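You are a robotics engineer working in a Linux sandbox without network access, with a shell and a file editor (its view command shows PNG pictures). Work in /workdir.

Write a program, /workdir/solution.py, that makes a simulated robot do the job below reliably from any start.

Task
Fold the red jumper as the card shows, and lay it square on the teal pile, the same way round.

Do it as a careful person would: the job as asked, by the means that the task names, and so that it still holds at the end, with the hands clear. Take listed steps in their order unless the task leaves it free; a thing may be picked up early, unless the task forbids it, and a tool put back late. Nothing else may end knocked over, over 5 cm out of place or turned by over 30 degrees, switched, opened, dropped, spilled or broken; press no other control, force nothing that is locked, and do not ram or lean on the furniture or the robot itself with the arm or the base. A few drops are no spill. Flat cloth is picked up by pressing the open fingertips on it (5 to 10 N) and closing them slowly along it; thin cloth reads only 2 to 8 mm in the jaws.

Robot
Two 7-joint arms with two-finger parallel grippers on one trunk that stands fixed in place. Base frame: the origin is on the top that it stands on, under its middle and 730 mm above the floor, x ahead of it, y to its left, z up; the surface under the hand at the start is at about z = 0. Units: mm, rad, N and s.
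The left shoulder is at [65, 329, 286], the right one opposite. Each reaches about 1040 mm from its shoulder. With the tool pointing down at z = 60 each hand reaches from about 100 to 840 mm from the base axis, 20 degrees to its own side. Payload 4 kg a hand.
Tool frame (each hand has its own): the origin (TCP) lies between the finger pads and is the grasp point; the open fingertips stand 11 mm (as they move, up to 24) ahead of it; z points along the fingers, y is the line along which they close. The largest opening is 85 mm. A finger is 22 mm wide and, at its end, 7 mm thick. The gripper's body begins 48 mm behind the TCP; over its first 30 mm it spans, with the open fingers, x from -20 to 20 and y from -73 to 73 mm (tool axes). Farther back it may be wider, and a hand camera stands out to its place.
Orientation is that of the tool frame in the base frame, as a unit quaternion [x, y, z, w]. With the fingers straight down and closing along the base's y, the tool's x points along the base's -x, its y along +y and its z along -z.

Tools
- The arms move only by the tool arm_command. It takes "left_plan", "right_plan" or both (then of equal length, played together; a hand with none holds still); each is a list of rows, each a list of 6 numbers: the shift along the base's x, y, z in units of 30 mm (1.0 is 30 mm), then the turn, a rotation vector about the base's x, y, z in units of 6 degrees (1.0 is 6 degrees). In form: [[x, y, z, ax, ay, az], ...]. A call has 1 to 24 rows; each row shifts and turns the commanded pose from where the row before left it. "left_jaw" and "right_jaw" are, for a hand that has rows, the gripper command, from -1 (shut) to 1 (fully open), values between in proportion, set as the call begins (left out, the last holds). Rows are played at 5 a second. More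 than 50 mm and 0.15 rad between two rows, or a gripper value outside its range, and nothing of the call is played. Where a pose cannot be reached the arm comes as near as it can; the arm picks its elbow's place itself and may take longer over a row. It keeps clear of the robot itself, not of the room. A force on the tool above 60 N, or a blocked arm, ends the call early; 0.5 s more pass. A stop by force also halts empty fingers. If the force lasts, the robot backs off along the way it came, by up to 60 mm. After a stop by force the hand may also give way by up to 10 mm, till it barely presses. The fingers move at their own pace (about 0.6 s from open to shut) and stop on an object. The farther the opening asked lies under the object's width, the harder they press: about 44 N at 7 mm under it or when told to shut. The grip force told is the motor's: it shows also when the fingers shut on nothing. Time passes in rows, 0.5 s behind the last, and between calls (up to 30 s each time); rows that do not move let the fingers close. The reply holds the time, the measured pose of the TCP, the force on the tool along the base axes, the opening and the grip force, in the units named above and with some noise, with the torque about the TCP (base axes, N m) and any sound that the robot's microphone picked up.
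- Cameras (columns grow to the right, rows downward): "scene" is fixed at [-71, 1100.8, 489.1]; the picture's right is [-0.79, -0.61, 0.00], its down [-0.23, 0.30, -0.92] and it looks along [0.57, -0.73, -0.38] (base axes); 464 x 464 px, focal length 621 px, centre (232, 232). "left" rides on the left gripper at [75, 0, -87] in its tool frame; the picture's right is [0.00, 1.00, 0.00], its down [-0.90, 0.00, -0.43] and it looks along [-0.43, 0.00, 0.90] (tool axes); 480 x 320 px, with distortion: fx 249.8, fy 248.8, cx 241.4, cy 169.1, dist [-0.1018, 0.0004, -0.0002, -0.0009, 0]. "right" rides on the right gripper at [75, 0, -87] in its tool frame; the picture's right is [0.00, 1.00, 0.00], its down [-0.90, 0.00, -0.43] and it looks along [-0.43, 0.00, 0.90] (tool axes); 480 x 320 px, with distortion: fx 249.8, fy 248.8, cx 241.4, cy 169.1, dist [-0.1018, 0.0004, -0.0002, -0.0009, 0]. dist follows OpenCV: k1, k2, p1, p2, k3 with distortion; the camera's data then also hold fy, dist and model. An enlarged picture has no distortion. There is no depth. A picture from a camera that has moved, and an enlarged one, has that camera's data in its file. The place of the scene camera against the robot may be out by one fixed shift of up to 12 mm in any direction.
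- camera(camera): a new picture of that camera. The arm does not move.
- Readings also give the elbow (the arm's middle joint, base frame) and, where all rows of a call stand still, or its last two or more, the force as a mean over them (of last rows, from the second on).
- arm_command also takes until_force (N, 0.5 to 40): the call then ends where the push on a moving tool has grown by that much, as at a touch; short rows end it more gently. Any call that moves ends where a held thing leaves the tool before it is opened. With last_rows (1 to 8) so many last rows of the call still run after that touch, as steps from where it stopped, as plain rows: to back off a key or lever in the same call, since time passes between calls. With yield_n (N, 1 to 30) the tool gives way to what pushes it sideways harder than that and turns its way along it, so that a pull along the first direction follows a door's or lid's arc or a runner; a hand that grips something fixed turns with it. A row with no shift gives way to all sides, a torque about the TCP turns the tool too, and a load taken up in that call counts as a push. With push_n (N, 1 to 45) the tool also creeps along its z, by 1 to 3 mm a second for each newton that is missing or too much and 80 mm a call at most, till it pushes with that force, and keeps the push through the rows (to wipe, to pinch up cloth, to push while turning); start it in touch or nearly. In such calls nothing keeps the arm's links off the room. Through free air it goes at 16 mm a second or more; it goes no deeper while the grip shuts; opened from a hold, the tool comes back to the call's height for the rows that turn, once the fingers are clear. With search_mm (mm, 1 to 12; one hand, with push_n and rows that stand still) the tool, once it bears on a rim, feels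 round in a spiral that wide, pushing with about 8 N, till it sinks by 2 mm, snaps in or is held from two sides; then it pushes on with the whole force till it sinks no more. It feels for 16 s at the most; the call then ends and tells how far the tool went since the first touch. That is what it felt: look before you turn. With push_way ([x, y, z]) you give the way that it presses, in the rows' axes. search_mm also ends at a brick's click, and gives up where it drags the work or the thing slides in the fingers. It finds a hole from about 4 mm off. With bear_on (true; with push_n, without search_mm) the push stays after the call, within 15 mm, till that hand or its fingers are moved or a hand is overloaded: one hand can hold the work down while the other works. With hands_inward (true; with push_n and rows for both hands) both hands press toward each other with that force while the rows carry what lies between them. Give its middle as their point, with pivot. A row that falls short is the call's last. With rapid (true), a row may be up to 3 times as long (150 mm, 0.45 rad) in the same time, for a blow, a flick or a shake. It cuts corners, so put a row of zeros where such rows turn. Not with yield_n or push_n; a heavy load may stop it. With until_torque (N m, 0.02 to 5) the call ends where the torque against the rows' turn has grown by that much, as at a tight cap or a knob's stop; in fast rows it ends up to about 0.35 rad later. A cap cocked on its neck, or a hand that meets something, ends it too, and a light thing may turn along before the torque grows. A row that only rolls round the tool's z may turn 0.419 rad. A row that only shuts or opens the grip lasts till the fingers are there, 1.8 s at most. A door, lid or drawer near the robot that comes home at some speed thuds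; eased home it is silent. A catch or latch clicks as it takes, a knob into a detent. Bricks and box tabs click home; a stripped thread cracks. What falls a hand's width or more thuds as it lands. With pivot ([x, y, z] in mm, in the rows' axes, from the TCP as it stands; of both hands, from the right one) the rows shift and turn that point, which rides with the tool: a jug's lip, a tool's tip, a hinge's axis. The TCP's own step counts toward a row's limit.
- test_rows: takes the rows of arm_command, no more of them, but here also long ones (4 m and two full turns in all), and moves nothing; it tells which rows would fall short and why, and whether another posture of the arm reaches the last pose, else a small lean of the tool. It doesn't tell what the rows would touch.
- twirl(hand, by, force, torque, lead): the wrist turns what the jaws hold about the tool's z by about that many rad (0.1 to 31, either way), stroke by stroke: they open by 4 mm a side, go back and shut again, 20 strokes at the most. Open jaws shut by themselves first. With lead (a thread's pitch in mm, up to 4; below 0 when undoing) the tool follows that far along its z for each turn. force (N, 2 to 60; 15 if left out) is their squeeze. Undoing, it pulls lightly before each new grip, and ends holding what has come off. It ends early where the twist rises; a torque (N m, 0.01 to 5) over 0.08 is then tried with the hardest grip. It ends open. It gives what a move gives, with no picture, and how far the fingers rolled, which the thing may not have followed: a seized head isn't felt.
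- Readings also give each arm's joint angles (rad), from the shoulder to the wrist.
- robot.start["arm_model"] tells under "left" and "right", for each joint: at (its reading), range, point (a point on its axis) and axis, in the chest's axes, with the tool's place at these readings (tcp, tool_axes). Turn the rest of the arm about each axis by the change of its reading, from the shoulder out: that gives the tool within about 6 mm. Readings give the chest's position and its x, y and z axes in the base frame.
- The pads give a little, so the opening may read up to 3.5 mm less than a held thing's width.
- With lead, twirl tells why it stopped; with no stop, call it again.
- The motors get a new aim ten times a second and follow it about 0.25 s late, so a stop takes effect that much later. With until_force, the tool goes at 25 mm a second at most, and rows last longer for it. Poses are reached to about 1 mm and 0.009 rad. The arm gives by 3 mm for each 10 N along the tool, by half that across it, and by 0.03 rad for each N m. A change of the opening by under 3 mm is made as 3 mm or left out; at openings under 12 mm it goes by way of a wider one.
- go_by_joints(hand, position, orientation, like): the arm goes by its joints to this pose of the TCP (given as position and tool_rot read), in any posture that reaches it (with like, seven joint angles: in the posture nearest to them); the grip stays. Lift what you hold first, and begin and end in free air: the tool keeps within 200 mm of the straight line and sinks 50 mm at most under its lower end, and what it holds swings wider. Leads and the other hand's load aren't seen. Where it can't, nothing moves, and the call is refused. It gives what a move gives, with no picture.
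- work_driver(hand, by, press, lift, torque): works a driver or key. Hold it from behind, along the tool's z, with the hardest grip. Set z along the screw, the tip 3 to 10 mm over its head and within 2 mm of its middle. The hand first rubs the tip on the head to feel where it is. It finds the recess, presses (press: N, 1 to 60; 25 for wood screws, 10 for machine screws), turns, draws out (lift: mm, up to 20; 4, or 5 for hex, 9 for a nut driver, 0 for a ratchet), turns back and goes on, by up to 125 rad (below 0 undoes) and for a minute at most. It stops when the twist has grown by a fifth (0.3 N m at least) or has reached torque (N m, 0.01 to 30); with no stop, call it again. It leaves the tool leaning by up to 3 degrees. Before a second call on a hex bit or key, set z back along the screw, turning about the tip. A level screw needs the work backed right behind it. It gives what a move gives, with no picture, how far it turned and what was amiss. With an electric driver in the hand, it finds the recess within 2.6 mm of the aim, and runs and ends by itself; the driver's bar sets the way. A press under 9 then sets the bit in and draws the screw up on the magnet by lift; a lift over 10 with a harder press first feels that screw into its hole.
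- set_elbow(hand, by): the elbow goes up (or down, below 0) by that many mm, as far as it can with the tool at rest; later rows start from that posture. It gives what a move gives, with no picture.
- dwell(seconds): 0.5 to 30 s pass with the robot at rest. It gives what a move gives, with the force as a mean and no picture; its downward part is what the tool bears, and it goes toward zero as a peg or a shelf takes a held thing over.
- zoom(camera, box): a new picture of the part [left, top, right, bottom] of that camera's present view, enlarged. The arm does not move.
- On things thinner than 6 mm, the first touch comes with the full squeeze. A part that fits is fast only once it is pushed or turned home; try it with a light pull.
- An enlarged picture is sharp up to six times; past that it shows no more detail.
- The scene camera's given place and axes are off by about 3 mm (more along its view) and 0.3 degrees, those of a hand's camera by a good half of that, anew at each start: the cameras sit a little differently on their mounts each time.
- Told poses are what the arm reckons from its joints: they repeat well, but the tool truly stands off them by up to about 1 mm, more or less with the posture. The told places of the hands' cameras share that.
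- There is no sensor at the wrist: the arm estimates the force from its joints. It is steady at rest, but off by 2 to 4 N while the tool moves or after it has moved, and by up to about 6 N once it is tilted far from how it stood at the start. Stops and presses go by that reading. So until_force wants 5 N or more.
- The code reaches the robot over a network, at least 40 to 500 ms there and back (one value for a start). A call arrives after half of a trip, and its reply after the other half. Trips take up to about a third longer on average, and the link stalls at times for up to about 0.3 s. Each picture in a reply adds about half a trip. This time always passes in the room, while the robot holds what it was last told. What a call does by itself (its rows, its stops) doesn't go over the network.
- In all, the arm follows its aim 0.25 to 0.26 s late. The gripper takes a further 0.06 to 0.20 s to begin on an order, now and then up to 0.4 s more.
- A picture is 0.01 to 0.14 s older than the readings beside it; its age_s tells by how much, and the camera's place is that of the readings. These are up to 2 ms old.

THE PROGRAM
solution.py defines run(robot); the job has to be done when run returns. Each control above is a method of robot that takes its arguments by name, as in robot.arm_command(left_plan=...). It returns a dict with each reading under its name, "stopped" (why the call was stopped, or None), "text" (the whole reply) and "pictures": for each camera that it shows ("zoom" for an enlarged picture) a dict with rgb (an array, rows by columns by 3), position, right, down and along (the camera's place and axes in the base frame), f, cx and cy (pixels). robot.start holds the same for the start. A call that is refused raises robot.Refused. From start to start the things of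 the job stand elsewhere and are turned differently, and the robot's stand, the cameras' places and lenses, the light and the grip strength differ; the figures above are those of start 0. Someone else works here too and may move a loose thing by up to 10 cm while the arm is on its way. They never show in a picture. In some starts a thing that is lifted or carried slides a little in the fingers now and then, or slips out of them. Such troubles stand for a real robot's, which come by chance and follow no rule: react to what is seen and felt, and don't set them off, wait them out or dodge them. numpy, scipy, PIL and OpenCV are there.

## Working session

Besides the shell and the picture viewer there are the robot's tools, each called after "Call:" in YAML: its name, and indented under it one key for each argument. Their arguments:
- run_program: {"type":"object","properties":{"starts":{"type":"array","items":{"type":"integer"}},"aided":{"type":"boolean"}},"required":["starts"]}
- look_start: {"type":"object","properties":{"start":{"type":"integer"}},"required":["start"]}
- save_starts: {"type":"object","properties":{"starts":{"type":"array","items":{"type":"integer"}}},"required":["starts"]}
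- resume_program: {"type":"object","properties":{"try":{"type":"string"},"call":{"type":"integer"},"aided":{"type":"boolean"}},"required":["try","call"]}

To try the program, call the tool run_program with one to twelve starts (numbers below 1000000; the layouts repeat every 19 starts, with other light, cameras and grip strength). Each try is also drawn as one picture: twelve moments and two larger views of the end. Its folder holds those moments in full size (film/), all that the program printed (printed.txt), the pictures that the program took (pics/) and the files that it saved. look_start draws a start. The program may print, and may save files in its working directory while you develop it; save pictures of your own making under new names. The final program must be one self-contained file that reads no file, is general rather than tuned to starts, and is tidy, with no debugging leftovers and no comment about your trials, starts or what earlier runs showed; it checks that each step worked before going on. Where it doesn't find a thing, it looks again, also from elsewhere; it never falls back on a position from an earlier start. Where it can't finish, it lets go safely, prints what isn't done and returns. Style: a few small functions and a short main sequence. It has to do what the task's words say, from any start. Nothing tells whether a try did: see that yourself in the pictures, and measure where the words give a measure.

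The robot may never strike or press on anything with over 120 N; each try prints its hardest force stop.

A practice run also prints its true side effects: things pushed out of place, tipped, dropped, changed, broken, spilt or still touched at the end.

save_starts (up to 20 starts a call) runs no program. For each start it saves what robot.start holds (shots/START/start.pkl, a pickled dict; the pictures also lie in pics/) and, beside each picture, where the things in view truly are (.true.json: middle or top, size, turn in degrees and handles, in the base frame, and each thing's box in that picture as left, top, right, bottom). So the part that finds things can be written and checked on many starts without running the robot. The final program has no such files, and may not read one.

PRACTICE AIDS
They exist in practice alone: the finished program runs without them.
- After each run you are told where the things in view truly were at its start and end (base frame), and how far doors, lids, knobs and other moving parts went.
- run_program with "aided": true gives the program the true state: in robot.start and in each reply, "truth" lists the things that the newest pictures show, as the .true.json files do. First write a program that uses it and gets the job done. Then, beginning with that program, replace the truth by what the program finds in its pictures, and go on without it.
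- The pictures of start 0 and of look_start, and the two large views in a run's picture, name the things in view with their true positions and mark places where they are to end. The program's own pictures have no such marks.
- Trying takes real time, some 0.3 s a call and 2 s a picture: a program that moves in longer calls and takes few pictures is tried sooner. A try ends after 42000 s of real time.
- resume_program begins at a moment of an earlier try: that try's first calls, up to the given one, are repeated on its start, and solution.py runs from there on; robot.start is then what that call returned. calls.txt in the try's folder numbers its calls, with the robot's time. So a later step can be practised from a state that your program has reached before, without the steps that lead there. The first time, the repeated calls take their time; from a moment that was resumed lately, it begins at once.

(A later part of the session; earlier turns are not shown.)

Call:
run_program:
  starts: [17,36,55,74,93,112,131,150,169,188,207,226]
  aided: true

```text
start 17: the program crashed; ended at 63 s after 21 calls; force stops 1, the hardest at 73 N; side effects: none; picture: runs/009_start17/film.png
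truly, at the start (base frame, mm): red jumper middle [502.0, 233.0, 24.0], its own corners (two of the hem, then the upper outer ends) [[504.0, 330.0, 5.0], [601.0, 158.0, 3.0], [532.0, 193.0, 9.0], [449.0, 221.0, 3.0]], the middle of its top edge [565.0, 265.0, 1.0], 20% lying open; folding card middle [610.0, 620.0, 133.0], turned -90.0 degrees; folded teal jumper middle [329.0, 684.0, 38.0], turned -115.0 degrees; folded teal jumper middle [333.0, 688.0, 13.0], turned -118.0 degrees
truly, at the end (base frame, mm): red jumper middle [504.0, 216.0, 18.0], its own corners (two of the hem, then the upper outer ends) [[482.0, 338.0, 25.0], [546.0, 68.0, 3.0], [512.0, 174.0, 8.0], [450.0, 222.0, 3.0]], the middle of its top edge [574.0, 254.0, 2.0], 25% lying open
Traceback (most recent call last):
  File "solution.py", line 54, in run
    pts=red_points(pics); F=hem_frame(pts,Frame((300,0),0)); q=F.loc(pts)
                            ~~~~~~~~~^^^^^^^^^^^^^^^^^^^^^^
  File "solution.py", line 22, in hem_frame
    l,r=edge(q,1,1,u-20,u-6),edge(q,1,-1,u-20,u-6)
        ~~~~^^^^^^^^^^^^^^^^
  File "/workdir/lib.py", line 112, in edge
    o=q[:,1-axis]; r=[(sign*q[(o>=a)&(o<a+4),axis]).max() for a in np.arange(min(lo,hi),max(lo,hi),4) if ((o>=a)&(o<a+4)).any()]
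                                                                   ~~~~~~~~~^^^^^^^^^^^^^^^^^^^^^^^^^
ValueError: arange: cannot compute length

start 36: the program ran to its end; ended at 207 s after 98 calls; force stops 1, the hardest at 84 N; side effects: none; picture: runs/009_start36/film.png
truly, at the start (base frame, mm): red jumper middle [502.0, 233.0, 24.0], its own corners (two of the hem, then the upper outer ends) [[504.0, 330.0, 5.0], [601.0, 158.0, 3.0], [532.0, 193.0, 9.0], [449.0, 221.0, 3.0]], the middle of its top edge [565.0, 265.0, 1.0], 20% lying open; folding card middle [610.0, 620.0, 133.0], turned -90.0 degrees; folded teal jumper middle [329.0, 684.0, 38.0], turned -115.0 degrees; folded teal jumper middle [333.0, 688.0, 13.0], turned -118.0 degrees
truly, at the end (base frame, mm): red jumper middle [381.0, 591.0, 42.0], its own corners (two of the hem, then the upper outer ends) [[351.0, 549.0, 1.0], [315.0, 368.0, 6.0], [413.0, 552.0, 8.0], [440.0, 631.0, 30.0]], the middle of its top edge [428.0, 573.0, 2.0], 29% lying open; folded teal jumper middle [329.0, 684.0, 38.0], turned -115.0 degrees; folded teal jumper middle [333.0, 688.0, 13.0], turned -118.0 degrees; folding card middle [610.0, 620.0, 133.0], turned -90.0 degrees

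start 55: the program crashed; ended at 79 s after 31 calls; force stops 1, the hardest at 88 N; side effects: none; picture: runs/009_start55/film.png
truly, at the start (base frame, mm): red jumper middle [502.0, 233.0, 24.0], its own corners (two of the hem, then the upper outer ends) [[504.0, 330.0, 5.0], [601.0, 158.0, 3.0], [532.0, 193.0, 9.0], [449.0, 221.0, 3.0]], the middle of its top edge [565.0, 265.0, 1.0], 20% lying open; folding card middle [610.0, 620.0, 133.0], turned -90.0 degrees; folded teal jumper middle [329.0, 684.0, 38.0], turned -115.0 degrees; folded teal jumper middle [333.0, 688.0, 13.0], turned -118.0 degrees
truly, at the end (base frame, mm): red jumper middle [601.0, 1.0, 11.0], its own corners (two of the hem, then the upper outer ends) [[494.0, 280.0, 9.0], [484.0, -283.0, 5.0], [509.0, -62.0, 13.0], [678.0, 137.0, 15.0]], the middle of its top edge [635.0, 38.0, 16.0], 50% lying open
/workdir/lib.py:32: RuntimeWarning: invalid value encountered in cast
  n=np.maximum(1,np.ceil(n-1e-6)).astype(int)
Traceback (most recent call last):
  File "solution.py", line 82, in run
    b.move(**{h:P(G[h][0]+(30 if h==near else -60),G[h][1] if h==near else -k*60,230,*G[h][3:])},step=49) if h==near else None
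    ~~~~~~^^^^^^^^^^^^^^^^^^^^^^^^^^^^^^^^^^^^^^^^^^^^^^^^^^^^^^^^^^^^^^^^^^^^^^^^^^^^^^^^^^^^^^^^^^^^^^^
  File "/workdir/lib.py", line 35, in move
    pts=np.vstack([w[:1]]+[np.linspace(a,b,k+1)[1:] for a,b,k in zip(w,w[1:],n)])
                           ~~~~~~~~~~~^^^^^^^^^
ValueError: Number of samples, -9223372036854775807, must be non-negative.

start 74: the program crashed; ended at 54 s after 21 calls; force stops 0; side effects: none; picture: runs/009_start74/film.png
truly, at the start (base frame, mm): red jumper middle [502.0, 233.0, 24.0], its own corners (two of the hem, then the upper outer ends) [[504.0, 331.0, 5.0], [601.0, 158.0, 3.0], [532.0, 194.0, 9.0], [449.0, 221.0, 3.0]], the middle of its top edge [564.0, 265.0, 1.0], 20% lying open; folding card middle [609.0, 620.0, 133.0], turned -90.0 degrees; folded teal jumper middle [328.0, 685.0, 38.0], turned -115.0 degrees; folded teal jumper middle [332.0, 688.0, 13.0], turned -118.0 degrees
truly, at the end (base frame, mm): red jumper middle [389.0, -9.0, 9.0], its own corners (two of the hem, then the upper outer ends) [[499.0, 283.0, 11.0], [506.0, -283.0, 5.0], [345.0, -161.0, 1.0], [324.0, 131.0, 1.0]], the middle of its top edge [305.0, -23.0, 6.0], 50% lying open
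Traceback (most recent call last):
  File "solution.py", line 54, in run
    pts=red_points(pics); F=hem_frame(pts,Frame((300,0),0)); q=F.loc(pts)
                            ~~~~~~~~~^^^^^^^^^^^^^^^^^^^^^^
  File "solution.py", line 22, in hem_frame
    l,r=edge(q,1,1,u-20,u-6),edge(q,1,-1,u-20,u-6)
        ~~~~^^^^^^^^^^^^^^^^
  File "/workdir/lib.py", line 112, in edge
    o=q[:,1-axis]; r=[(sign*q[(o>=a)&(o<a+4),axis]).max() for a in np.arange(min(lo,hi),max(lo,hi),4) if ((o>=a)&(o<a+4)).any()]
                                                                   ~~~~~~~~~^^^^^^^^^^^^^^^^^^^^^^^^^
ValueError: arange: cannot compute length

start 93: the program crashed; ended at 68 s after 21 calls; force stops 1, the hardest at 83 N; side effects: none; picture: runs/009_start93/film.png
truly, at the start (base frame, mm): red jumper middle [502.0, 233.0, 24.0], its own corners (two of the hem, then the upper outer ends) [[504.0, 331.0, 5.0], [601.0, 158.0, 3.0], [532.0, 194.0, 9.0], [449.0, 221.0, 3.0]], the middle of its top edge [564.0, 265.0, 1.0], 20% lying open; folding card middle [609.0, 620.0, 133.0], turned -90.0 degrees; folded teal jumper middle [328.0, 685.0, 38.0], turned -115.0 degrees; folded teal jumper middle [332.0, 688.0, 13.0], turned -118.0 degrees
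truly, at the end (base frame, mm): red jumper middle [497.0, 178.0, 18.0], its own corners (two of the hem, then the upper outer ends) [[396.0, 257.0, 20.0], [556.0, 65.0, 3.0], [522.0, 150.0, 5.0], [456.0, 161.0, 2.0]], the middle of its top edge [540.0, 258.0, 2.0], 25% lying open
Traceback (most recent call last):
  File "solution.py", line 54, in run
    pts=red_points(pics); F=hem_frame(pts,Frame((300,0),0)); q=F.loc(pts)
                            ~~~~~~~~~^^^^^^^^^^^^^^^^^^^^^^
  File "solution.py", line 22, in hem_frame
    l,r=edge(q,1,1,u-20,u-6),edge(q,1,-1,u-20,u-6)
        ~~~~^^^^^^^^^^^^^^^^
  File "/workdir/lib.py", line 112, in edge
    o=q[:,1-axis]; r=[(sign*q[(o>=a)&(o<a+4),axis]).max() for a in np.arange(min(lo,hi),max(lo,hi),4) if ((o>=a)&(o<a+4)).any()]
                                                                   ~~~~~~~~~^^^^^^^^^^^^^^^^^^^^^^^^^
ValueError: arange: cannot compute length

start 112: the program crashed; ended at 81 s after 31 calls; force stops 1, the hardest at 142 N; side effects: none; picture: runs/009_start112/film.png
truly, at the start (base frame, mm): red jumper middle [502.0, 233.0, 24.0], its own corners (two of the hem, then the upper outer ends) [[504.0, 330.0, 5.0], [601.0, 158.0, 3.0], [532.0, 193.0, 9.0], [449.0, 221.0, 3.0]], the middle of its top edge [565.0, 265.0, 1.0], 20% lying open; folding card middle [610.0, 620.0, 133.0], turned -90.0 degrees
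truly, at the end (base frame, mm): red jumper middle [612.0, -15.0, 11.0], its own corners (two of the hem, then the upper outer ends) [[523.0, 242.0, 7.0], [495.0, -281.0, 3.0], [554.0, -127.0, 16.0], [665.0, 142.0, 43.0]], the middle of its top edge [635.0, -11.0, 13.0], 45% lying open
/workdir/lib.py:32: RuntimeWarning: invalid value encountered in cast
  n=np.maximum(1,np.ceil(n-1e-6)).astype(int)
Traceback (most recent call last):
  File "solution.py", line 82, in run
    b.move(**{h:P(G[h][0]+(30 if h==near else -60),G[h][1] if h==near else -k*60,230,*G[h][3:])},step=49) if h==near else None
    ~~~~~~^^^^^^^^^^^^^^^^^^^^^^^^^^^^^^^^^^^^^^^^^^^^^^^^^^^^^^^^^^^^^^^^^^^^^^^^^^^^^^^^^^^^^^^^^^^^^^^
  File "/workdir/lib.py", line 35, in move
    pts=np.vstack([w[:1]]+[np.linspace(a,b,k+1)[1:] for a,b,k in zip(w,w[1:],n)])
                           ~~~~~~~~~~~^^^^^^^^^
ValueError: Number of samples, -9223372036854775807, must be non-negative.

start 131: the program crashed; ended at 68 s after 30 calls; force stops 2, the hardest at 142 N; side effects: none; picture: runs/009_start131/film.png
truly, at the start (base frame, mm): red jumper middle [502.0, 233.0, 24.0], its own corners (two of the hem, then the upper outer ends) [[504.0, 331.0, 5.0], [601.0, 158.0, 3.0], [532.0, 194.0, 9.0], [449.0, 221.0, 3.0]], the middle of its top edge [564.0, 265.0, 1.0], 20% lying open; folding card middle [609.0, 620.0, 133.0], turned -90.0 degrees; folded teal jumper middle [328.0, 685.0, 38.0], turned -115.0 degrees; folded teal jumper middle [332.0, 688.0, 13.0], turned -118.0 degrees
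truly, at the end (base frame, mm): red jumper middle [657.0, -14.0, 11.0], its own corners (two of the hem, then the upper outer ends) [[520.0, 254.0, 10.0], [519.0, -221.0, 6.0], [688.0, -169.0, 29.0], [701.0, 135.0, 21.0]], the middle of its top edge [655.0, -22.0, 8.0], 37% lying open
/workdir/lib.py:32: RuntimeWarning: invalid value encountered in cast
  n=np.maximum(1,np.ceil(n-1e-6)).astype(int)
Traceback (most recent call last):
  File "solution.py", line 82, in run
    b.move(**{h:P(G[h][0]+(30 if h==near else -60),G[h][1] if h==near else -k*60,230,*G[h][3:])},step=49) if h==near else None
    ~~~~~~^^^^^^^^^^^^^^^^^^^^^^^^^^^^^^^^^^^^^^^^^^^^^^^^^^^^^^^^^^^^^^^^^^^^^^^^^^^^^^^^^^^^^^^^^^^^^^^
  File "/workdir/lib.py", line 35, in move
    pts=np.vstack([w[:1]]+[np.linspace(a,b,k+1)[1:] for a,b,k in zip(w,w[1:],n)])
                           ~~~~~~~~~~~^^^^^^^^^
ValueError: Number of samples, -9223372036854775807, must be non-negative.

start 150: the program crashed; ended at 78 s after 31 calls; force stops 1, the hardest at 96 N; side effects: none; picture: runs/009_start150/film.png
truly, at the start (base frame, mm): red jumper middle [502.0, 233.0, 24.0], its own corners (two of the hem, then the upper outer ends) [[504.0, 331.0, 5.0], [601.0, 158.0, 3.0], [532.0, 194.0, 9.0], [449.0, 221.0, 3.0]], the middle of its top edge [564.0, 265.0, 1.0], 20% lying open; folding card middle [609.0, 620.0, 133.0], turned -90.0 degrees; folded teal jumper middle [328.0, 685.0, 38.0], turned -115.0 degrees
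truly, at the end (base frame, mm): red jumper middle [360.0, -10.0, 9.0], its own corners (two of the hem, then the upper outer ends) [[362.0, 150.0, 8.0], [434.0, -132.0, 3.0], [257.0, -90.0, 1.0], [311.0, 100.0, 20.0]], the middle of its top edge [349.0, -16.0, 33.0], 57% lying open
Traceback (most recent call last):
  File "solution.py", line 64, in run
    z=q[(k*q[:,1]>145)&(q[:,0]>200)]; u=z[:,0].max(); outer=edge(q,1,k,u-25,u-10); cuff[k]=(u,outer-21*k); print('cuff',k,cuff[k])
                                        ~~~~~~~~~~^^
ValueError: zero-size array to reduction operation maximum which has no identity

start 169: the program crashed; ended at 59 s after 21 calls; force stops 1, the hardest at 82 N; side effects: none; picture: runs/009_start169/film.png
truly, at the start (base frame, mm): red jumper middle [502.0, 233.0, 24.0], its own corners (two of the hem, then the upper outer ends) [[504.0, 331.0, 5.0], [601.0, 158.0, 3.0], [532.0, 194.0, 9.0], [449.0, 221.0, 3.0]], the middle of its top edge [564.0, 265.0, 1.0], 20% lying open; folding card middle [609.0, 620.0, 133.0], turned -90.0 degrees; folded teal jumper middle [328.0, 685.0, 38.0], turned -115.0 degrees; folded teal jumper middle [332.0, 688.0, 13.0], turned -118.0 degrees
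truly, at the end (base frame, mm): red jumper middle [504.0, 214.0, 19.0], its own corners (two of the hem, then the upper outer ends) [[479.0, 341.0, 18.0], [547.0, 69.0, 8.0], [512.0, 171.0, 8.0], [449.0, 221.0, 3.0]], the middle of its top edge [572.0, 255.0, 2.0], 26% lying open
Traceback (most recent call last):
  File "solution.py", line 54, in run
    pts=red_points(pics); F=hem_frame(pts,Frame((300,0),0)); q=F.loc(pts)
                            ~~~~~~~~~^^^^^^^^^^^^^^^^^^^^^^
  File "solution.py", line 22, in hem_frame
    l,r=edge(q,1,1,u-20,u-6),edge(q,1,-1,u-20,u-6)
        ~~~~^^^^^^^^^^^^^^^^
  File "/workdir/lib.py", line 112, in edge
    o=q[:,1-axis]; r=[(sign*q[(o>=a)&(o<a+4),axis]).max() for a in np.arange(min(lo,hi),max(lo,hi),4) if ((o>=a)&(o<a+4)).any()]
                                                                   ~~~~~~~~~^^^^^^^^^^^^^^^^^^^^^^^^^
ValueError: arange: cannot compute length

start 188: the program crashed; ended at 63 s after 21 calls; force stops 1, the hardest at 81 N; side effects: none; picture: runs/009_start188/film.png
truly, at the start (base frame, mm): red jumper middle [502.0, 233.0, 24.0], its own corners (two of the hem, then the upper outer ends) [[504.0, 330.0, 5.0], [601.0, 158.0, 3.0], [532.0, 193.0, 9.0], [449.0, 221.0, 3.0]], the middle of its top edge [565.0, 265.0, 1.0], 20% lying open; folding card middle [610.0, 620.0, 133.0], turned -90.0 degrees; folded teal jumper middle [329.0, 684.0, 38.0], turned -115.0 degrees; folded teal jumper middle [333.0, 688.0, 13.0], turned -118.0 degrees
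truly, at the end (base frame, mm): red jumper middle [501.0, 212.0, 19.0], its own corners (two of the hem, then the upper outer ends) [[472.0, 342.0, 22.0], [551.0, 73.0, 2.0], [510.0, 170.0, 7.0], [449.0, 220.0, 3.0]], the middle of its top edge [569.0, 259.0, 2.0], 26% lying open
Traceback (most recent call last):
  File "solution.py", line 54, in run
    pts=red_points(pics); F=hem_frame(pts,Frame((300,0),0)); q=F.loc(pts)
                            ~~~~~~~~~^^^^^^^^^^^^^^^^^^^^^^
  File "solution.py", line 22, in hem_frame
    l,r=edge(q,1,1,u-20,u-6),edge(q,1,-1,u-20,u-6)
        ~~~~^^^^^^^^^^^^^^^^
  File "/workdir/lib.py", line 112, in edge
    o=q[:,1-axis]; r=[(sign*q[(o>=a)&(o<a+4),axis]).max() for a in np.arange(min(lo,hi),max(lo,hi),4) if ((o>=a)&(o<a+4)).any()]
                                                                   ~~~~~~~~~^^^^^^^^^^^^^^^^^^^^^^^^^
ValueError: arange: cannot compute length

start 207: the program crashed; ended at 65 s after 21 calls; force stops 1, the hardest at 78 N; side effects: pressed on wally- with the arm or base; picture: runs/009_start207/film.png
truly, at the start (base frame, mm): red jumper middle [502.0, 233.0, 24.0], its own corners (two of the hem, then the upper outer ends) [[504.0, 331.0, 5.0], [601.0, 158.0, 3.0], [532.0, 194.0, 9.0], [449.0, 221.0, 3.0]], the middle of its top edge [564.0, 265.0, 1.0], 20% lying open; folding card middle [609.0, 620.0, 133.0], turned -90.0 degrees; folded teal jumper middle [328.0, 685.0, 38.0], turned -115.0 degrees; folded teal jumper middle [332.0, 688.0, 13.0], turned -118.0 degrees
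truly, at the end (base frame, mm): red jumper middle [637.0, 28.0, 17.0], its own corners (two of the hem, then the upper outer ends) [[730.0, 105.0, 2.0], [706.0, 16.0, 3.0], [619.0, 28.0, 1.0], [542.0, 9.0, 23.0]], the middle of its top edge [530.0, 94.0, 2.0], 26% lying open
/workdir/lib.py:32: RuntimeWarning: invalid value encountered in cast
  n=np.maximum(1,np.ceil(n-1e-6)).astype(int)
Traceback (most recent call last):
  File "solution.py", line 57, in run
    pinch(b,G,28)
    ~~~~~^^^^^^^^
  File "solution.py", line 11, in pinch
    b.move(**{h:[P(G[h][0],G[h][1],min(b.pos(h)[2],190),*G[h][3:]),G[h]+P(0,0,50)] for h in G},jaw=W,step=49)
    ~~~~~~^^^^^^^^^^^^^^^^^^^^^^^^^^^^^^^^^^^^^^^^^^^^^^^^^^^^^^^^^^^^^^^^^^^^^^^^^^^^^^^^^^^^^^^^^^^^^^^^^^^
  File "/workdir/lib.py", line 35, in move
    pts=np.vstack([w[:1]]+[np.linspace(a,b,k+1)[1:] for a,b,k in zip(w,w[1:],n)])
                           ~~~~~~~~~~~^^^^^^^^^
ValueError: Number of samples, -9223372036854775807, must be non-negative.

start 226: the program crashed; ended at 58 s after 21 calls; force stops 1, the hardest at 80 N; side effects: none; picture: runs/009_start226/film.png
truly, at the start (base frame, mm): red jumper middle [502.0, 233.0, 24.0], its own corners (two of the hem, then the upper outer ends) [[504.0, 331.0, 5.0], [601.0, 158.0, 3.0], [532.0, 194.0, 9.0], [449.0, 221.0, 3.0]], the middle of its top edge [564.0, 265.0, 1.0], 20% lying open; folding card middle [609.0, 620.0, 133.0], turned -90.0 degrees; folded teal jumper middle [328.0, 685.0, 38.0], turned -115.0 degrees; folded teal jumper middle [332.0, 688.0, 13.0], turned -118.0 degrees
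truly, at the end (base frame, mm): red jumper middle [508.0, 221.0, 19.0], its own corners (two of the hem, then the upper outer ends) [[480.0, 341.0, 21.0], [586.0, 93.0, 11.0], [517.0, 181.0, 8.0], [450.0, 221.0, 3.0]], the middle of its top edge [573.0, 256.0, 2.0], 25% lying open
Traceback (most recent call last):
  File "solution.py", line 54, in run
    pts=red_points(pics); F=hem_frame(pts,Frame((300,0),0)); q=F.loc(pts)
                            ~~~~~~~~~^^^^^^^^^^^^^^^^^^^^^^
  File "solution.py", line 22, in hem_frame
    l,r=edge(q,1,1,u-20,u-6),edge(q,1,-1,u-20,u-6)
        ~~~~^^^^^^^^^^^^^^^^
  File "/workdir/lib.py", line 112, in edge
    o=q[:,1-axis]; r=[(sign*q[(o>=a)&(o<a+4),axis]).max() for a in np.arange(min(lo,hi),max(lo,hi),4) if ((o>=a)&(o<a+4)).any()]
                                                                   ~~~~~~~~~^^^^^^^^^^^^^^^^^^^^^^^^^
ValueError: arange: cannot compute length
```

```bash
cd /workdir; for s in 17 55 74 112 131 150 207; do echo "== $s"; cut -c1-230 runs/009_start$s/log.txt | head -24; done
```

```text
== 17
    truth centre=[502, 233, 24] own_corners=[[504, 330, 5], [601, 158, 3], [532, 193, 9], [449, 221, 3]] neck=[565, 265, 1] top_z=88 0.2
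variant A sync 0 big 0
[down] t=24.1 real=37 l:[505, 318, 28, 89, 0, 0] F[-1.1, 0.1, 7.5] w30.0 r:[591, 165, 28, -37, 0, 0] F[-0.2, -0.8, 4.8] w30.0
    truth centre=[503, 233, 23] own_corners=[[505, 331, 4], [603, 161, 4], [532, 193, 9], [449, 221, 3]] neck=[565, 265, 1] top_z=87 0.2
[shut] t=29.8 real=281 l:[504, 318, 28, 89, 0, -1] F[-2.8, 0.1, 9.6] w4.4 r:[592, 166, 28, -37, 0, 0] F[-0.4, -1.0, 5.6] w4.4
    truth centre=[504, 233, 23] own_corners=[[510, 333, 7], [603, 157, 5], [532, 193, 9], [449, 221, 3]] neck=[566, 264, 2] top_z=87 0.19
   stopped: stopped in row 7 (right hand): the force on the tool passed its limit at 73 N (the readings are from after the stop); the commanded pose is now the measured one
[laid] t=34.7 real=479 l:[465, 317, 31, 89, 0, 0] F[-1.4, 1.1, 13.0] w4.0 r:[542, 85, 29, -47, 0, 0] F[-0.7, 0.1, 1.0] w4.4
[open] t=37.0 real=581 l:[465, 317, 32, 89, 0, 0] F[-0.2, -0.3, 1.1] w40.0 r:[541, 85, 28, -47, 0, 0] F[-0.1, -0.2, -0.9] w40.4
[look1] t=41.3 real=622 l:[320, 140, 407, 90, 0, 6] F[0.1, 0.6, 0.4] w40.0 r:[321, -139, 410, -90, 0, -6] F[-0.7, 1.5, 0.0] w40.4
    truth centre=[503, 216, 19] own_corners=[[484, 338, 24], [546, 68, 3], [512, 174, 8], [450, 221, 3]] neck=[574, 254, 2] top_z=66 0.25
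hem {'left': array([416., 276.]), 'right': array([412., 170.])}
[down] t=55.3 real=639 l:[423, 263, 69, 90, 0, -2] F[1.2, 19.3, 9.2] w36.4 r:[417, 163, 75, -90, 0, 1] F[-1.2, -19.3, -8.1] w36.4
    truth centre=[503, 216, 19] own_corners=[[484, 338, 24], [546, 68, 3], [512, 174, 8], [450, 221, 3]] neck=[574, 254, 2] top_z=66 0.25
[shut] t=56.6 real=647 l:[422, 262, 69, 90, 0, -3] F[1.3, 17.8, 9.5] w0.0 r:[416, 162, 75, -90, 0, 1] F[-1.2, -18.8, -9.2] w0.0
    truth centre=[503, 216, 19] own_corners=[[484, 338, 24], [546, 68, 3], [512, 174, 8], [450, 221, 3]] neck=[574, 254, 2] top_z=66 0.25
[flipped] t=57.5 real=654 l:[427, 236, 70, 90, 0, 0] F[0.8, 4.7, 0.3] w0.0 r:[428, 132, 93, -90, 0, 0] F[0.4, -3.8, -0.4] w0.0
[open] t=58.8 real=667 l:[427, 237, 70, 90, 0, 0] F[0.5, 3.8, -0.9] w36.0 r:[428, 132, 94, -89, 0, 0] F[-1.0, -5.0, 0.1] w36.0
[look2] t=61.9 real=685 l:[319, 137, 412, 90, 1, 7] F[-0.8, 0.0, 0.0] w40.0 r:[320, -139, 411, -90, 0, -6] F[-0.2, 0.9, -1.6] w40.0
    truth centre=[504, 216, 18] own_corners=[[482, 338, 25], [546, 68, 3], [512, 174, 8], [450, 222, 3]] neck=[574, 254, 2] top_z=64 0.25
== 55
    truth centre=[502, 233, 24] own_corners=[[504, 330, 5], [601, 158, 3], [532, 193, 9], [449, 221, 3]] neck=[565, 265, 1] top_z=88 0.2
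variant D sync 0 big 0
[down] t=24.3 real=58 l:[506, 318, 28, 89, 0, 0] F[0.2, 2.0, 8.7] w30.0 r:[592, 166, 28, -37, 0, 0] F[-1.3, -1.2, 5.2] w29.6
    truth centre=[503, 233, 23] own_corners=[[505, 331, 4], [604, 162, 5], [532, 193, 9], [449, 221, 3]] neck=[565, 265, 1] top_z=87 0.2
[shut] t=26.4 real=137 l:[504, 318, 28, 89, 0, 0] F[-0.5, 1.7, 9.6] w3.4 r:[593, 167, 29, -37, 0, 0] F[-0.6, -2.0, 5.6] w5.3
    truth centre=[504, 233, 23] own_corners=[[510, 334, 5], [604, 156, 7], [532, 193, 9], [449, 221, 3]] neck=[566, 264, 2] top_z=87 0.19
[laid] t=35.9 real=471 l:[499, 269, 36, 90, 0, 0] F[1.0, 0.7, 0.8] w3.4 r:[499, -271, 35, -90, 0, 0] F[-1.1, -1.1, 1.6] w4.6
[open] t=37.2 real=512 l:[499, 270, 36, 90, 0, 0] F[1.1, 0.7, 0.3] w40.7 r:[499, -271, 35, -90, 0, 0] F[-0.9, -1.0, 1.2] w40.3
[look1] t=40.8 real=551 l:[321, 139, 410, 90, 0, 6] F[0.4, 1.3, 1.2] w40.7 r:[321, -140, 411, -90, 0, -6] F[-0.2, -0.5, -0.9] w40.3
    truth centre=[380, -9, 10] own_corners=[[497, 283, 15], [499, -282, 4], [324, -162, 1], [307, 137, 4]] neck=[315, -18, 7] top_z=44 0.48
hem {'left': array([290., 132.]), 'right': array([ 282., -136.])}
[down] t=46.1 real=598 l:[300, 115, 26, 90, 0, 0] F[2.7, 0.7, 7.9] w36.9 r:[292, -120, 27, -90, 0, 0] F[0.9, -1.0, 12.2] w38.4
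    truth centre=[379, -9, 9] own_corners=[[497, 283, 15], [499, -282, 4], [327, -160, 1], [306, 138, 1]] neck=[314, -18, 7] top_z=44 0.48
[shut] t=47.9 real=655 l:[302, 114, 28, 90, 0, 0] F[4.0, -1.3, 11.9] w6.1 r:[292, -119, 29, -90, 0, 0] F[1.5, 0.2, 14.5] w4.2
    truth centre=[372, -10, 10] own_corners=[[496, 283, 15], [495, -277, 4], [319, -159, 1], [296, 136, 1]] neck=[308, -17, 7] top_z=43 0.45
   stopped: stopped in row 13 (left hand): the force on the tool passed its limit at 88 N (the readings are from after the stop); the commanded pose is now the measured one
[flipped] t=51.3 real=710 l:[686, 120, 56, 90, -1, 1] F[0.3, 1.2, 0.4] w4.6 r:[686, -118, 58, -90, -1, 0] F[0.1, 0.2, 2.0] w3.4
[open] t=52.6 real=723 l:[682, 120, 51, 90, -1, 1] F[-5.5, 0.7, -3.9] w35.7 r:[681, -120, 50, -90, -2, 0] F[-9.3, -1.7, -4.6] w35.0
[look2] t=56.7 real=734 l:[324, 141, 415, 90, 0, 6] F[0.7, 1.0, 0.4] w40.3 r:[325, -139, 417, -90, 1, -6] F[-0.6, -0.7, -0.8] w40.7
    truth centre=[601, 1, 11] own_corners=[[494, 280, 9], [484, -283, 5], [509, -62, 13], [678, 137, 15]] neck=[635, 38, 16] top_z=36 0.5
   stopped: stopped in row 7 (left hand): the arm was blocked (forearm on something outside); the commanded pose is now the measured one
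   stopped: stopped in row 3 (left hand): the arm was blocked (forearm on something outside); the commanded pose is now the measured one
[down] t=62.4 real=739 l:[437, 132, 295, 44, 1, 2] F[0.8, 2.1, 0.1] w27.7 r:[414, -136, 282, -44, 0, -3] F[-0.1, 0.5, -0.6] w27.7
    truth centre=[601, 1, 11] own_corners=[[494, 280, 9], [484, -283, 5], [509, -62, 13], [678, 137, 15]] neck=[635, 38, 16] top_z=36 0.5
== 74
    truth centre=[502, 233, 24] own_corners=[[504, 331, 5], [601, 158, 3], [532, 194, 9], [449, 221, 3]] neck=[564, 265, 1] top_z=88 0.2
variant A sync 1 big 0
[down] t=23.6 real=35 l:[505, 318, 28, 89, 0, 0] F[0.4, -0.8, 11.3] w30.5 r:[592, 166, 28, -37, 0, 0] F[-2.0, 0.7, 6.5] w30.5
    truth centre=[503, 233, 23] own_corners=[[505, 331, 4], [604, 162, 5], [532, 194, 9], [449, 221, 3]] neck=[565, 265, 1] top_z=87 0.2
[shut] t=29.1 real=277 l:[505, 318, 28, 89, 0, 0] F[-1.3, 0.4, 12.4] w4.1 r:[592, 166, 28, -37, 0, 0] F[-1.7, 0.7, 5.3] w4.3
    truth centre=[504, 233, 23] own_corners=[[511, 335, 6], [605, 159, 9], [532, 193, 9], [449, 221, 3]] neck=[566, 264, 2] top_z=87 0.19
[laid] t=38.4 real=635 l:[499, 269, 35, 90, -1, 0] F[0.0, 1.3, 1.2] w4.1 r:[499, -270, 36, -90, 0, 0] F[-1.7, 0.4, 0.1] w4.1
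[open] t=39.6 real=658 l:[499, 270, 35, 90, -1, 0] F[0.0, 1.0, 0.6] w40.0 r:[499, -270, 36, -90, 0, 0] F[-1.4, 0.3, -0.1] w40.0
[look1] t=42.5 real=675 l:[320, 141, 410, 90, 0, 6] F[-0.6, 0.3, 0.3] w40.0 r:[320, -141, 410, -90, 0, -6] F[-1.5, -0.1, -1.1] w40.0
    truth centre=[389, -9, 9] own_corners=[[499, 283, 11], [506, -283, 5], [345, -161, 1], [324, 131, 1]] neck=[305, -23, 6] top_z=45 0.5
hem {'left': array([324., 164.]), 'right': array([ 286., -118.])}
[down] t=45.7 real=678 l:[332, 148, 90, 90, 0, 0] F[0.7, -1.0, 0.0] w35.9 r:[295, -104, 116, -90, 0, 0] F[-1.3, -0.2, -0.2] w35.9
    truth centre=[389, -9, 9] own_corners=[[499, 283, 11], [506, -283, 5], [345, -161, 1], [324, 131, 1]] neck=[305, -23, 6] top_z=45 0.5
[shut] t=46.9 real=679 l:[332, 148, 90, 90, 0, 0] F[1.0, -0.9, 0.2] w0.0 r:[295, -104, 116, -90, 0, 0] F[-1.2, -0.2, -0.1] w0.0
    truth centre=[389, -9, 9] own_corners=[[499, 283, 11], [506, -283, 5], [345, -161, 1], [324, 131, 1]] neck=[305, -23, 6] top_z=45 0.5
[flipped] t=50.3 real=682 l:[692, 126, 81, 90, 3, 0] F[-37.1, 9.3, 9.1] w0.0 r:[691, -125, 84, -90, 2, 0] F[-12.2, -1.5, 6.9] w0.0
[open] t=52.0 real=683 l:[685, 126, 72, 90, 1, 0] F[-37.2, 7.2, -0.6] w34.8 r:[686, -124, 78, -90, 2, 0] F[-12.9, -0.9, -7.3] w35.1
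   stopped: stopped in row 2 (left hand): the arm was blocked (hand on something outside); the commanded pose is now the measured one
[look2] t=53.8 real=684 l:[682, 126, 77, 91, 0, 0] F[-0.8, 0.7, 2.0] w40.0 r:[684, -125, 84, -90, 1, 0] F[-2.1, 0.1, 1.1] w40.0
    truth centre=[389, -9, 9] own_corners=[[499, 283, 11], [506, -283, 5], [345, -161, 1], [324, 131, 1]] neck=[305, -23, 6] top_z=45 0.5
== 112
    truth centre=[502, 233, 24] own_corners=[[504, 330, 5], [601, 158, 3], [532, 193, 9], [449, 221, 3]] neck=[565, 265, 1] top_z=88 0.2
variant D sync 1 big 0
[down] t=25.2 real=56 l:[505, 318, 27, 89, 0, 0] F[0.5, -0.2, 10.3] w30.8 r:[592, 166, 28, -37, 0, 0] F[-0.1, 0.7, 5.9] w30.4
    truth centre=[503, 233, 23] own_corners=[[504, 332, 4], [604, 160, 4], [532, 193, 9], [449, 221, 3]] neck=[565, 265, 1] top_z=87 0.2
[shut] t=30.9 real=295 l:[504, 317, 28, 89, 0, 0] F[-0.7, -0.3, 10.4] w4.1 r:[592, 166, 28, -37, 0, 0] F[0.9, 0.6, 5.6] w6.9
    truth centre=[504, 233, 23] own_corners=[[510, 333, 6], [604, 156, 4], [532, 193, 9], [449, 221, 3]] neck=[566, 264, 2] top_z=87 0.19
[laid] t=39.6 real=614 l:[500, 270, 36, 90, -1, 0] F[-0.8, -0.6, 1.4] w4.1 r:[500, -271, 35, -90, 0, 0] F[0.0, -1.8, 0.3] w6.0
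[open] t=40.9 real=644 l:[499, 269, 36, 90, 0, 0] F[-0.7, -0.8, 1.3] w40.0 r:[500, -271, 36, -90, 0, 0] F[0.0, -1.6, -0.5] w40.0
[look1] t=44.5 real=667 l:[321, 140, 410, 90, 0, 6] F[1.0, 0.9, 1.3] w40.0 r:[319, -140, 410, -90, 0, -6] F[0.2, -1.5, -1.0] w40.0
    truth centre=[389, -14, 10] own_corners=[[504, 285, 12], [499, -284, 3], [356, -183, 7], [319, 126, 7]] neck=[321, -33, 2] top_z=45 0.47
hem {'left': array([324., 158.]), 'right': array([ 290., -148.])}
[down] t=49.1 real=677 l:[332, 142, 25, 90, 0, -1] F[0.5, -1.9, 7.2] w36.0 r:[299, -131, 26, -90, 0, 0] F[1.7, 1.2, 9.2] w37.2
    truth centre=[389, -14, 9] own_corners=[[504, 285, 12], [499, -284, 3], [356, -183, 5], [317, 126, 5]] neck=[319, -34, 2] top_z=45 0.47
[shut] t=50.8 real=702 l:[333, 142, 26, 90, 0, -1] F[2.7, -1.1, 10.6] w3.6 r:[300, -131, 28, -90, 0, 0] F[2.2, -0.8, 14.1] w6.9
    truth centre=[383, -15, 10] own_corners=[[505, 284, 12], [498, -283, 7], [343, -182, 3], [333, 127, 7]] neck=[316, -34, 2] top_z=45 0.45
   stopped: stopped in row 13 (left hand): the force on the tool passed its limit at 142 N (the readings are from after the stop); the commanded pose is now the measured one
[flipped] t=54.1 real=740 l:[687, 140, 81, 90, -1, 0] F[-3.1, 0.2, -0.4] w3.2 r:[688, -139, 79, -90, 0, 0] F[-0.1, 0.7, -1.4] w6.0
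[open] t=56.2 real=755 l:[682, 140, 75, 90, -1, 0] F[-7.2, -0.5, -4.2] w35.1 r:[682, -139, 74, -90, -1, 0] F[-6.9, 0.9, -4.1] w34.9
[look2] t=60.1 real=758 l:[324, 138, 419, 90, 0, 6] F[0.3, -0.8, 0.1] w40.5 r:[325, -140, 416, -90, 0, -6] F[0.1, -0.3, 0.0] w40.0
    truth centre=[612, -15, 11] own_corners=[[523, 242, 7], [495, -281, 3], [554, -127, 16], [665, 142, 43]] neck=[635, -11, 13] top_z=48 0.45
   stopped: stopped in row 6 (left hand): the arm was blocked (forearm on something outside); the commanded pose is now the measured one
   stopped: stopped in row 3 (left hand): the arm was blocked (forearm on something outside); the commanded pose is now the measured one
[down] t=64.0 real=762 l:[461, 116, 338, 51, 2, 2] F[1.0, -0.3, 0.0] w28.4 r:[401, -144, 310, -52, 0, -4] F[1.3, -0.5, -0.2] w28.0
    truth centre=[612, -15, 11] own_corners=[[523, 242, 7], [495, -281, 3], [554, -127, 16], [665, 142, 43]] neck=[635, -11, 13] top_z=48 0.45
== 131
    truth centre=[502, 233, 24] own_corners=[[504, 331, 5], [601, 158, 3], [532, 194, 9], [449, 221, 3]] neck=[564, 265, 1] top_z=88 0.2
variant A sync 0 big 1
[down] t=25.1 real=57 l:[505, 320, 27, 89, 0, 0] F[-1.9, 0.2, 7.7] w30.3 r:[591, 166, 28, -37, 0, 0] F[1.2, -1.6, 6.0] w30.0
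    truth centre=[503, 233, 23] own_corners=[[504, 331, 4], [603, 161, 5], [532, 193, 9], [449, 221, 3]] neck=[565, 265, 1] top_z=87 0.2
[shut] t=30.7 real=284 l:[504, 320, 28, 89, 0, 0] F[-2.6, -0.1, 10.5] w3.6 r:[592, 166, 28, -37, 0, 0] F[1.1, -3.1, 8.3] w6.0
    truth centre=[504, 233, 23] own_corners=[[505, 333, 7], [602, 160, 10], [532, 193, 9], [449, 221, 3]] neck=[566, 264, 2] top_z=87 0.19
[laid] t=39.7 real=626 l:[501, 270, 36, 90, 0, 0] F[-3.1, -0.1, 0.1] w3.6 r:[500, -270, 35, -90, 0, 0] F[2.0, -3.0, 2.0] w4.8
[open] t=40.9 real=651 l:[500, 270, 36, 90, 0, 0] F[-1.6, -0.7, 0.0] w39.6 r:[499, -271, 35, -90, 0, 0] F[1.4, -2.5, 2.2] w39.6
[look1] t=44.5 real=663 l:[320, 140, 410, 90, 0, 6] F[-1.4, 0.7, 0.2] w39.6 r:[320, -140, 410, -90, 0, -6] F[2.3, -2.7, -0.2] w39.6
    truth centre=[384, -7, 10] own_corners=[[505, 280, 10], [504, -280, 6], [324, -165, 1], [321, 136, 1]] neck=[314, -16, 5] top_z=43 0.47
hem {'left': array([326., 180.]), 'right': array([ 312., -150.])}
[down] t=49.0 real=674 l:[335, 164, 25, 90, 0, 0] F[-1.7, 0.7, 7.6] w36.0 r:[321, -133, 26, -90, 0, 0] F[0.6, -2.1, 9.6] w36.3
    truth centre=[383, -8, 9] own_corners=[[505, 280, 10], [504, -280, 6], [320, -166, 1], [321, 135, 1]] neck=[312, -16, 5] top_z=37 0.49
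[shut] t=50.8 real=699 l:[336, 163, 26, 90, 0, 0] F[0.2, 0.4, 8.8] w3.3 r:[323, -133, 28, -90, 1, 0] F[5.6, -0.2, 12.5] w6.3
    truth centre=[378, -9, 10] own_corners=[[504, 279, 9], [497, -278, 6], [316, -165, 1], [328, 138, 1]] neck=[310, -18, 5] top_z=38 0.46
   stopped: stopped in row 13 (right hand): the force on the tool passed its limit at 142 N (the readings are from after the stop); the commanded pose is now the measured one
[flipped] t=53.8 real=736 l:[687, 152, 97, 90, -1, 0] F[-1.8, -0.8, -0.3] w3.3 r:[686, -150, 97, -90, -1, -1] F[2.5, -2.5, 0.4] w6.0
[open] t=55.0 real=745 l:[682, 151, 91, 90, -1, 0] F[-10.7, -0.4, -4.5] w35.1 r:[682, -149, 92, -90, -1, -1] F[-7.8, -3.6, -2.2] w35.1
[look2] t=58.2 real=751 l:[324, 140, 417, 90, 0, 6] F[-1.9, -0.6, -1.2] w39.9 r:[323, -140, 415, -90, 0, -6] F[3.8, -2.4, -1.1] w39.9
    truth centre=[657, -14, 11] own_corners=[[520, 254, 10], [519, -221, 6], [688, -169, 29], [701, 135, 21]] neck=[655, -22, 8] top_z=38 0.37
   stopped: stopped in row 6 (left hand): the force on the tool passed its limit at 60 N (the readings are from after the stop); the commanded pose is now the measured one
   stopped: stopped in row 3 (left hand): the arm was blocked (forearm on something outside); the commanded pose is now the measured one
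[down] t=61.4 real=754 l:[462, 118, 339, 54, 3, 3] F[-0.8, -0.1, -0.5] w27.9 r:[453, -139, 314, -55, 0, -4] F[2.0, -3.4, -0.1] w27.9
    truth centre=[657, -14, 11] own_corners=[[520, 254, 10], [519, -221, 6], [688, -169, 29], [701, 135, 21]] neck=[655, -22, 8] top_z=38 0.37
== 150
    truth centre=[502, 233, 24] own_corners=[[504, 331, 5], [601, 158, 3], [532, 194, 9], [449, 221, 3]] neck=[564, 265, 1] top_z=88 0.2
variant B sync 0 big 1
[down] t=24.5 real=33 l:[505, 319, 28, 89, 0, 0] F[-1.8, 0.8, 7.2] w30.4 r:[592, 165, 27, -37, 0, 0] F[0.3, -1.3, 4.4] w30.4
    truth centre=[503, 233, 23] own_corners=[[504, 331, 4], [603, 161, 5], [532, 194, 9], [449, 221, 3]] neck=[565, 265, 1] top_z=87 0.2
[shut] t=26.7 real=116 l:[504, 319, 28, 89, 0, 0] F[-1.9, -0.6, 7.7] w3.1 r:[592, 165, 28, -37, 0, 0] F[-1.1, -0.9, 4.5] w4.8
    truth centre=[504, 233, 23] own_corners=[[510, 333, 6], [604, 157, 4], [532, 193, 9], [449, 221, 3]] neck=[566, 264, 2] top_z=87 0.19
[laid] t=36.5 real=464 l:[499, 270, 37, 90, 0, 0] F[-1.7, 0.4, -0.8] w3.1 r:[499, -271, 36, -90, 0, 0] F[-0.2, -0.3, 0.3] w4.4
[open] t=37.7 real=498 l:[499, 270, 37, 90, 0, 0] F[-1.6, 0.4, -0.9] w40.3 r:[499, -271, 36, -90, 0, 0] F[-0.2, -0.3, 0.2] w40.3
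[look1] t=41.4 real=529 l:[321, 139, 409, 90, 0, 6] F[-1.2, 2.9, -0.2] w40.3 r:[320, -140, 410, -90, 0, -6] F[-0.5, 0.5, -1.2] w40.3
    truth centre=[385, -7, 10] own_corners=[[501, 282, 12], [505, -281, 5], [355, -154, 1], [312, 137, 3]] neck=[310, -16, 7] top_z=40 0.48
hem {'left': array([298., 130.]), 'right': array([ 274., -128.])}
[down] t=45.2 real=551 l:[308, 114, 26, 90, 1, 0] F[-0.7, 2.5, 7.5] w36.8 r:[282, -112, 26, -90, 1, 0] F[-0.9, -1.3, 7.2] w36.8
    truth centre=[385, -7, 9] own_corners=[[501, 282, 12], [505, -281, 5], [355, -154, 1], [312, 137, 1]] neck=[309, -16, 7] top_z=40 0.48
[shut] t=46.6 real=600 l:[309, 113, 28, 90, 1, -1] F[0.5, 0.7, 10.5] w5.2 r:[284, -112, 27, -90, 0, 0] F[0.2, -1.5, 12.2] w4.0
    truth centre=[382, -6, 9] own_corners=[[501, 282, 13], [505, -281, 5], [355, -154, 1], [302, 136, 1]] neck=[305, -16, 7] top_z=40 0.47
   stopped: stopped in row 13 (right hand): the force on the tool passed its limit at 96 N (the readings are from after the stop); the commanded pose is now the measured one
[flipped] t=49.9 real=682 l:[687, 116, 54, 90, -1, 1] F[-1.3, 0.1, 0.8] w4.8 r:[686, -114, 55, -90, -1, 0] F[-0.7, -0.1, -0.7] w4.0
[open] t=51.1 real=696 l:[682, 115, 50, 90, -1, 1] F[-8.5, 1.6, -5.5] w35.3 r:[682, -113, 50, -90, -1, 0] F[-7.7, -0.5, -5.4] w35.3
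[look2] t=55.4 real=710 l:[324, 140, 416, 90, 0, 6] F[-0.5, 0.2, -1.7] w39.9 r:[325, -140, 416, -90, 0, -6] F[-1.4, -1.1, -0.6] w39.9
    truth centre=[596, 8, 12] own_corners=[[480, 265, 14], [482, -251, 5], [486, -40, 6], [679, 127, 31]] neck=[616, 34, 28] top_z=48 0.49
   stopped: stopped in row 8 (left hand): the arm was blocked (forearm on something outside); the commanded pose is now the measured one
[down] t=62.0 real=719 l:[588, 142, 27, 0, 0, 0] F[-0.4, 0.3, 3.6] w27.9 r:[482, -86, 26, 0, 0, 0] F[-0.2, -0.7, 3.9] w27.9
    truth centre=[598, 8, 11] own_corners=[[480, 257, 14], [482, -251, 5], [487, -40, 6], [682, 128, 30]] neck=[616, 34, 28] top_z=47 0.49
[shut] t=64.2 real=741 l:[588, 143, 28, 0, 0, 0] F[-0.4, 2.2, 5.6] w2.3 r:[482, -86, 26, 0, 0, 0] F[-0.1, -1.6, 5.5] w3.1
== 207
    truth centre=[502, 233, 24] own_corners=[[504, 331, 5], [601, 158, 3], [532, 194, 9], [449, 221, 3]] neck=[564, 265, 1] top_z=88 0.2
variant B sync 1 big 1
[down] t=25.2 real=36 l:[505, 320, 27, 89, 0, 0] F[-0.4, 1.0, 8.7] w30.4 r:[592, 165, 28, -37, 0, 0] F[-0.6, -0.7, 4.5] w30.4
    truth centre=[503, 233, 23] own_corners=[[505, 331, 4], [604, 161, 4], [532, 193, 9], [449, 221, 3]] neck=[565, 265, 2] top_z=87 0.2
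[shut] t=31.0 real=273 l:[504, 319, 28, 89, 0, 0] F[-1.6, 1.7, 10.5] w4.1 r:[592, 166, 28, -38, 0, 0] F[0.4, -0.9, 5.4] w4.9
    truth centre=[504, 233, 23] own_corners=[[510, 335, 5], [604, 157, 4], [532, 193, 9], [449, 221, 3]] neck=[566, 264, 2] top_z=87 0.19
   stopped: stopped in row 7 (right hand): the force on the tool passed its limit at 78 N (the readings are from after the stop); the commanded pose is now the measured one
[laid] t=35.9 real=472 l:[466, 319, 32, 89, 0, 0] F[-0.7, 0.1, 9.0] w4.1 r:[547, 91, 29, -47, 1, 1] F[0.4, -0.9, 3.5] w4.9
[open] t=38.6 real=591 l:[465, 319, 34, 89, 0, 0] F[0.2, -0.9, 0.9] w40.0 r:[547, 91, 28, -47, 1, 1] F[0.6, -1.4, 0.2] w39.7
[look1] t=43.1 real=648 l:[321, 140, 405, 90, 0, 6] F[-0.4, 1.0, -0.7] w40.0 r:[321, -139, 409, -90, 0, -6] F[0.0, 0.4, -0.8] w39.7
    truth centre=[505, 215, 19] own_corners=[[475, 342, 22], [551, 73, 3], [510, 171, 6], [450, 221, 3]] neck=[572, 255, 2] top_z=63 0.25
hem {'left': array([446., 324.]), 'right': array([408., 172.])}
[down] t=49.9 real=677 l:[457, 308, 29, 90, 1, 0] F[1.9, -0.2, 12.1] w36.8 r:[417, 189, 27, -90, 0, 0] F[0.2, 0.3, 3.7] w36.0
    truth centre=[505, 215, 17] own_corners=[[473, 340, 17], [551, 73, 3], [510, 171, 6], [450, 222, 2]] neck=[572, 255, 2] top_z=58 0.25
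[shut] t=51.3 real=705 l:[457, 308, 31, 90, 1, 0] F[0.2, -1.3, 15.6] w4.3 r:[419, 190, 27, -90, 0, 0] F[0.7, 0.7, 5.4] w2.3
    truth centre=[501, 215, 16] own_corners=[[461, 339, 18], [551, 73, 3], [507, 171, 6], [449, 222, 3]] neck=[572, 256, 2] top_z=57 0.25
   stopped: stopped in row 13 (left hand): the arm was blocked (forearm on something outside); the commanded pose is now the measured one
[flipped] t=55.8 real=770 l:[686, 67, 168, 90, -1, 3] F[-1.5, -1.2, 0.5] w4.3 r:[686, -65, 172, -89, -2, -3] F[-8.5, 5.3, -0.1] w2.3
[open] t=58.4 real=795 l:[682, 68, 160, 90, -1, 3] F[-10.9, 2.4, -6.0] w35.7 r:[682, -68, 161, -90, -2, -3] F[-15.8, -3.3, -8.2] w35.1
[look2] t=63.3 real=801 l:[323, 140, 416, 89, 0, 6] F[0.3, 0.2, 0.0] w40.3 r:[325, -140, 418, -89, 0, -6] F[1.0, 0.7, -2.0] w40.3
    truth centre=[637, 28, 17] own_corners=[[730, 105, 2], [706, 16, 3], [619, 28, 1], [542, 9, 23]] neck=[530, 94, 2] top_z=56 0.26
```

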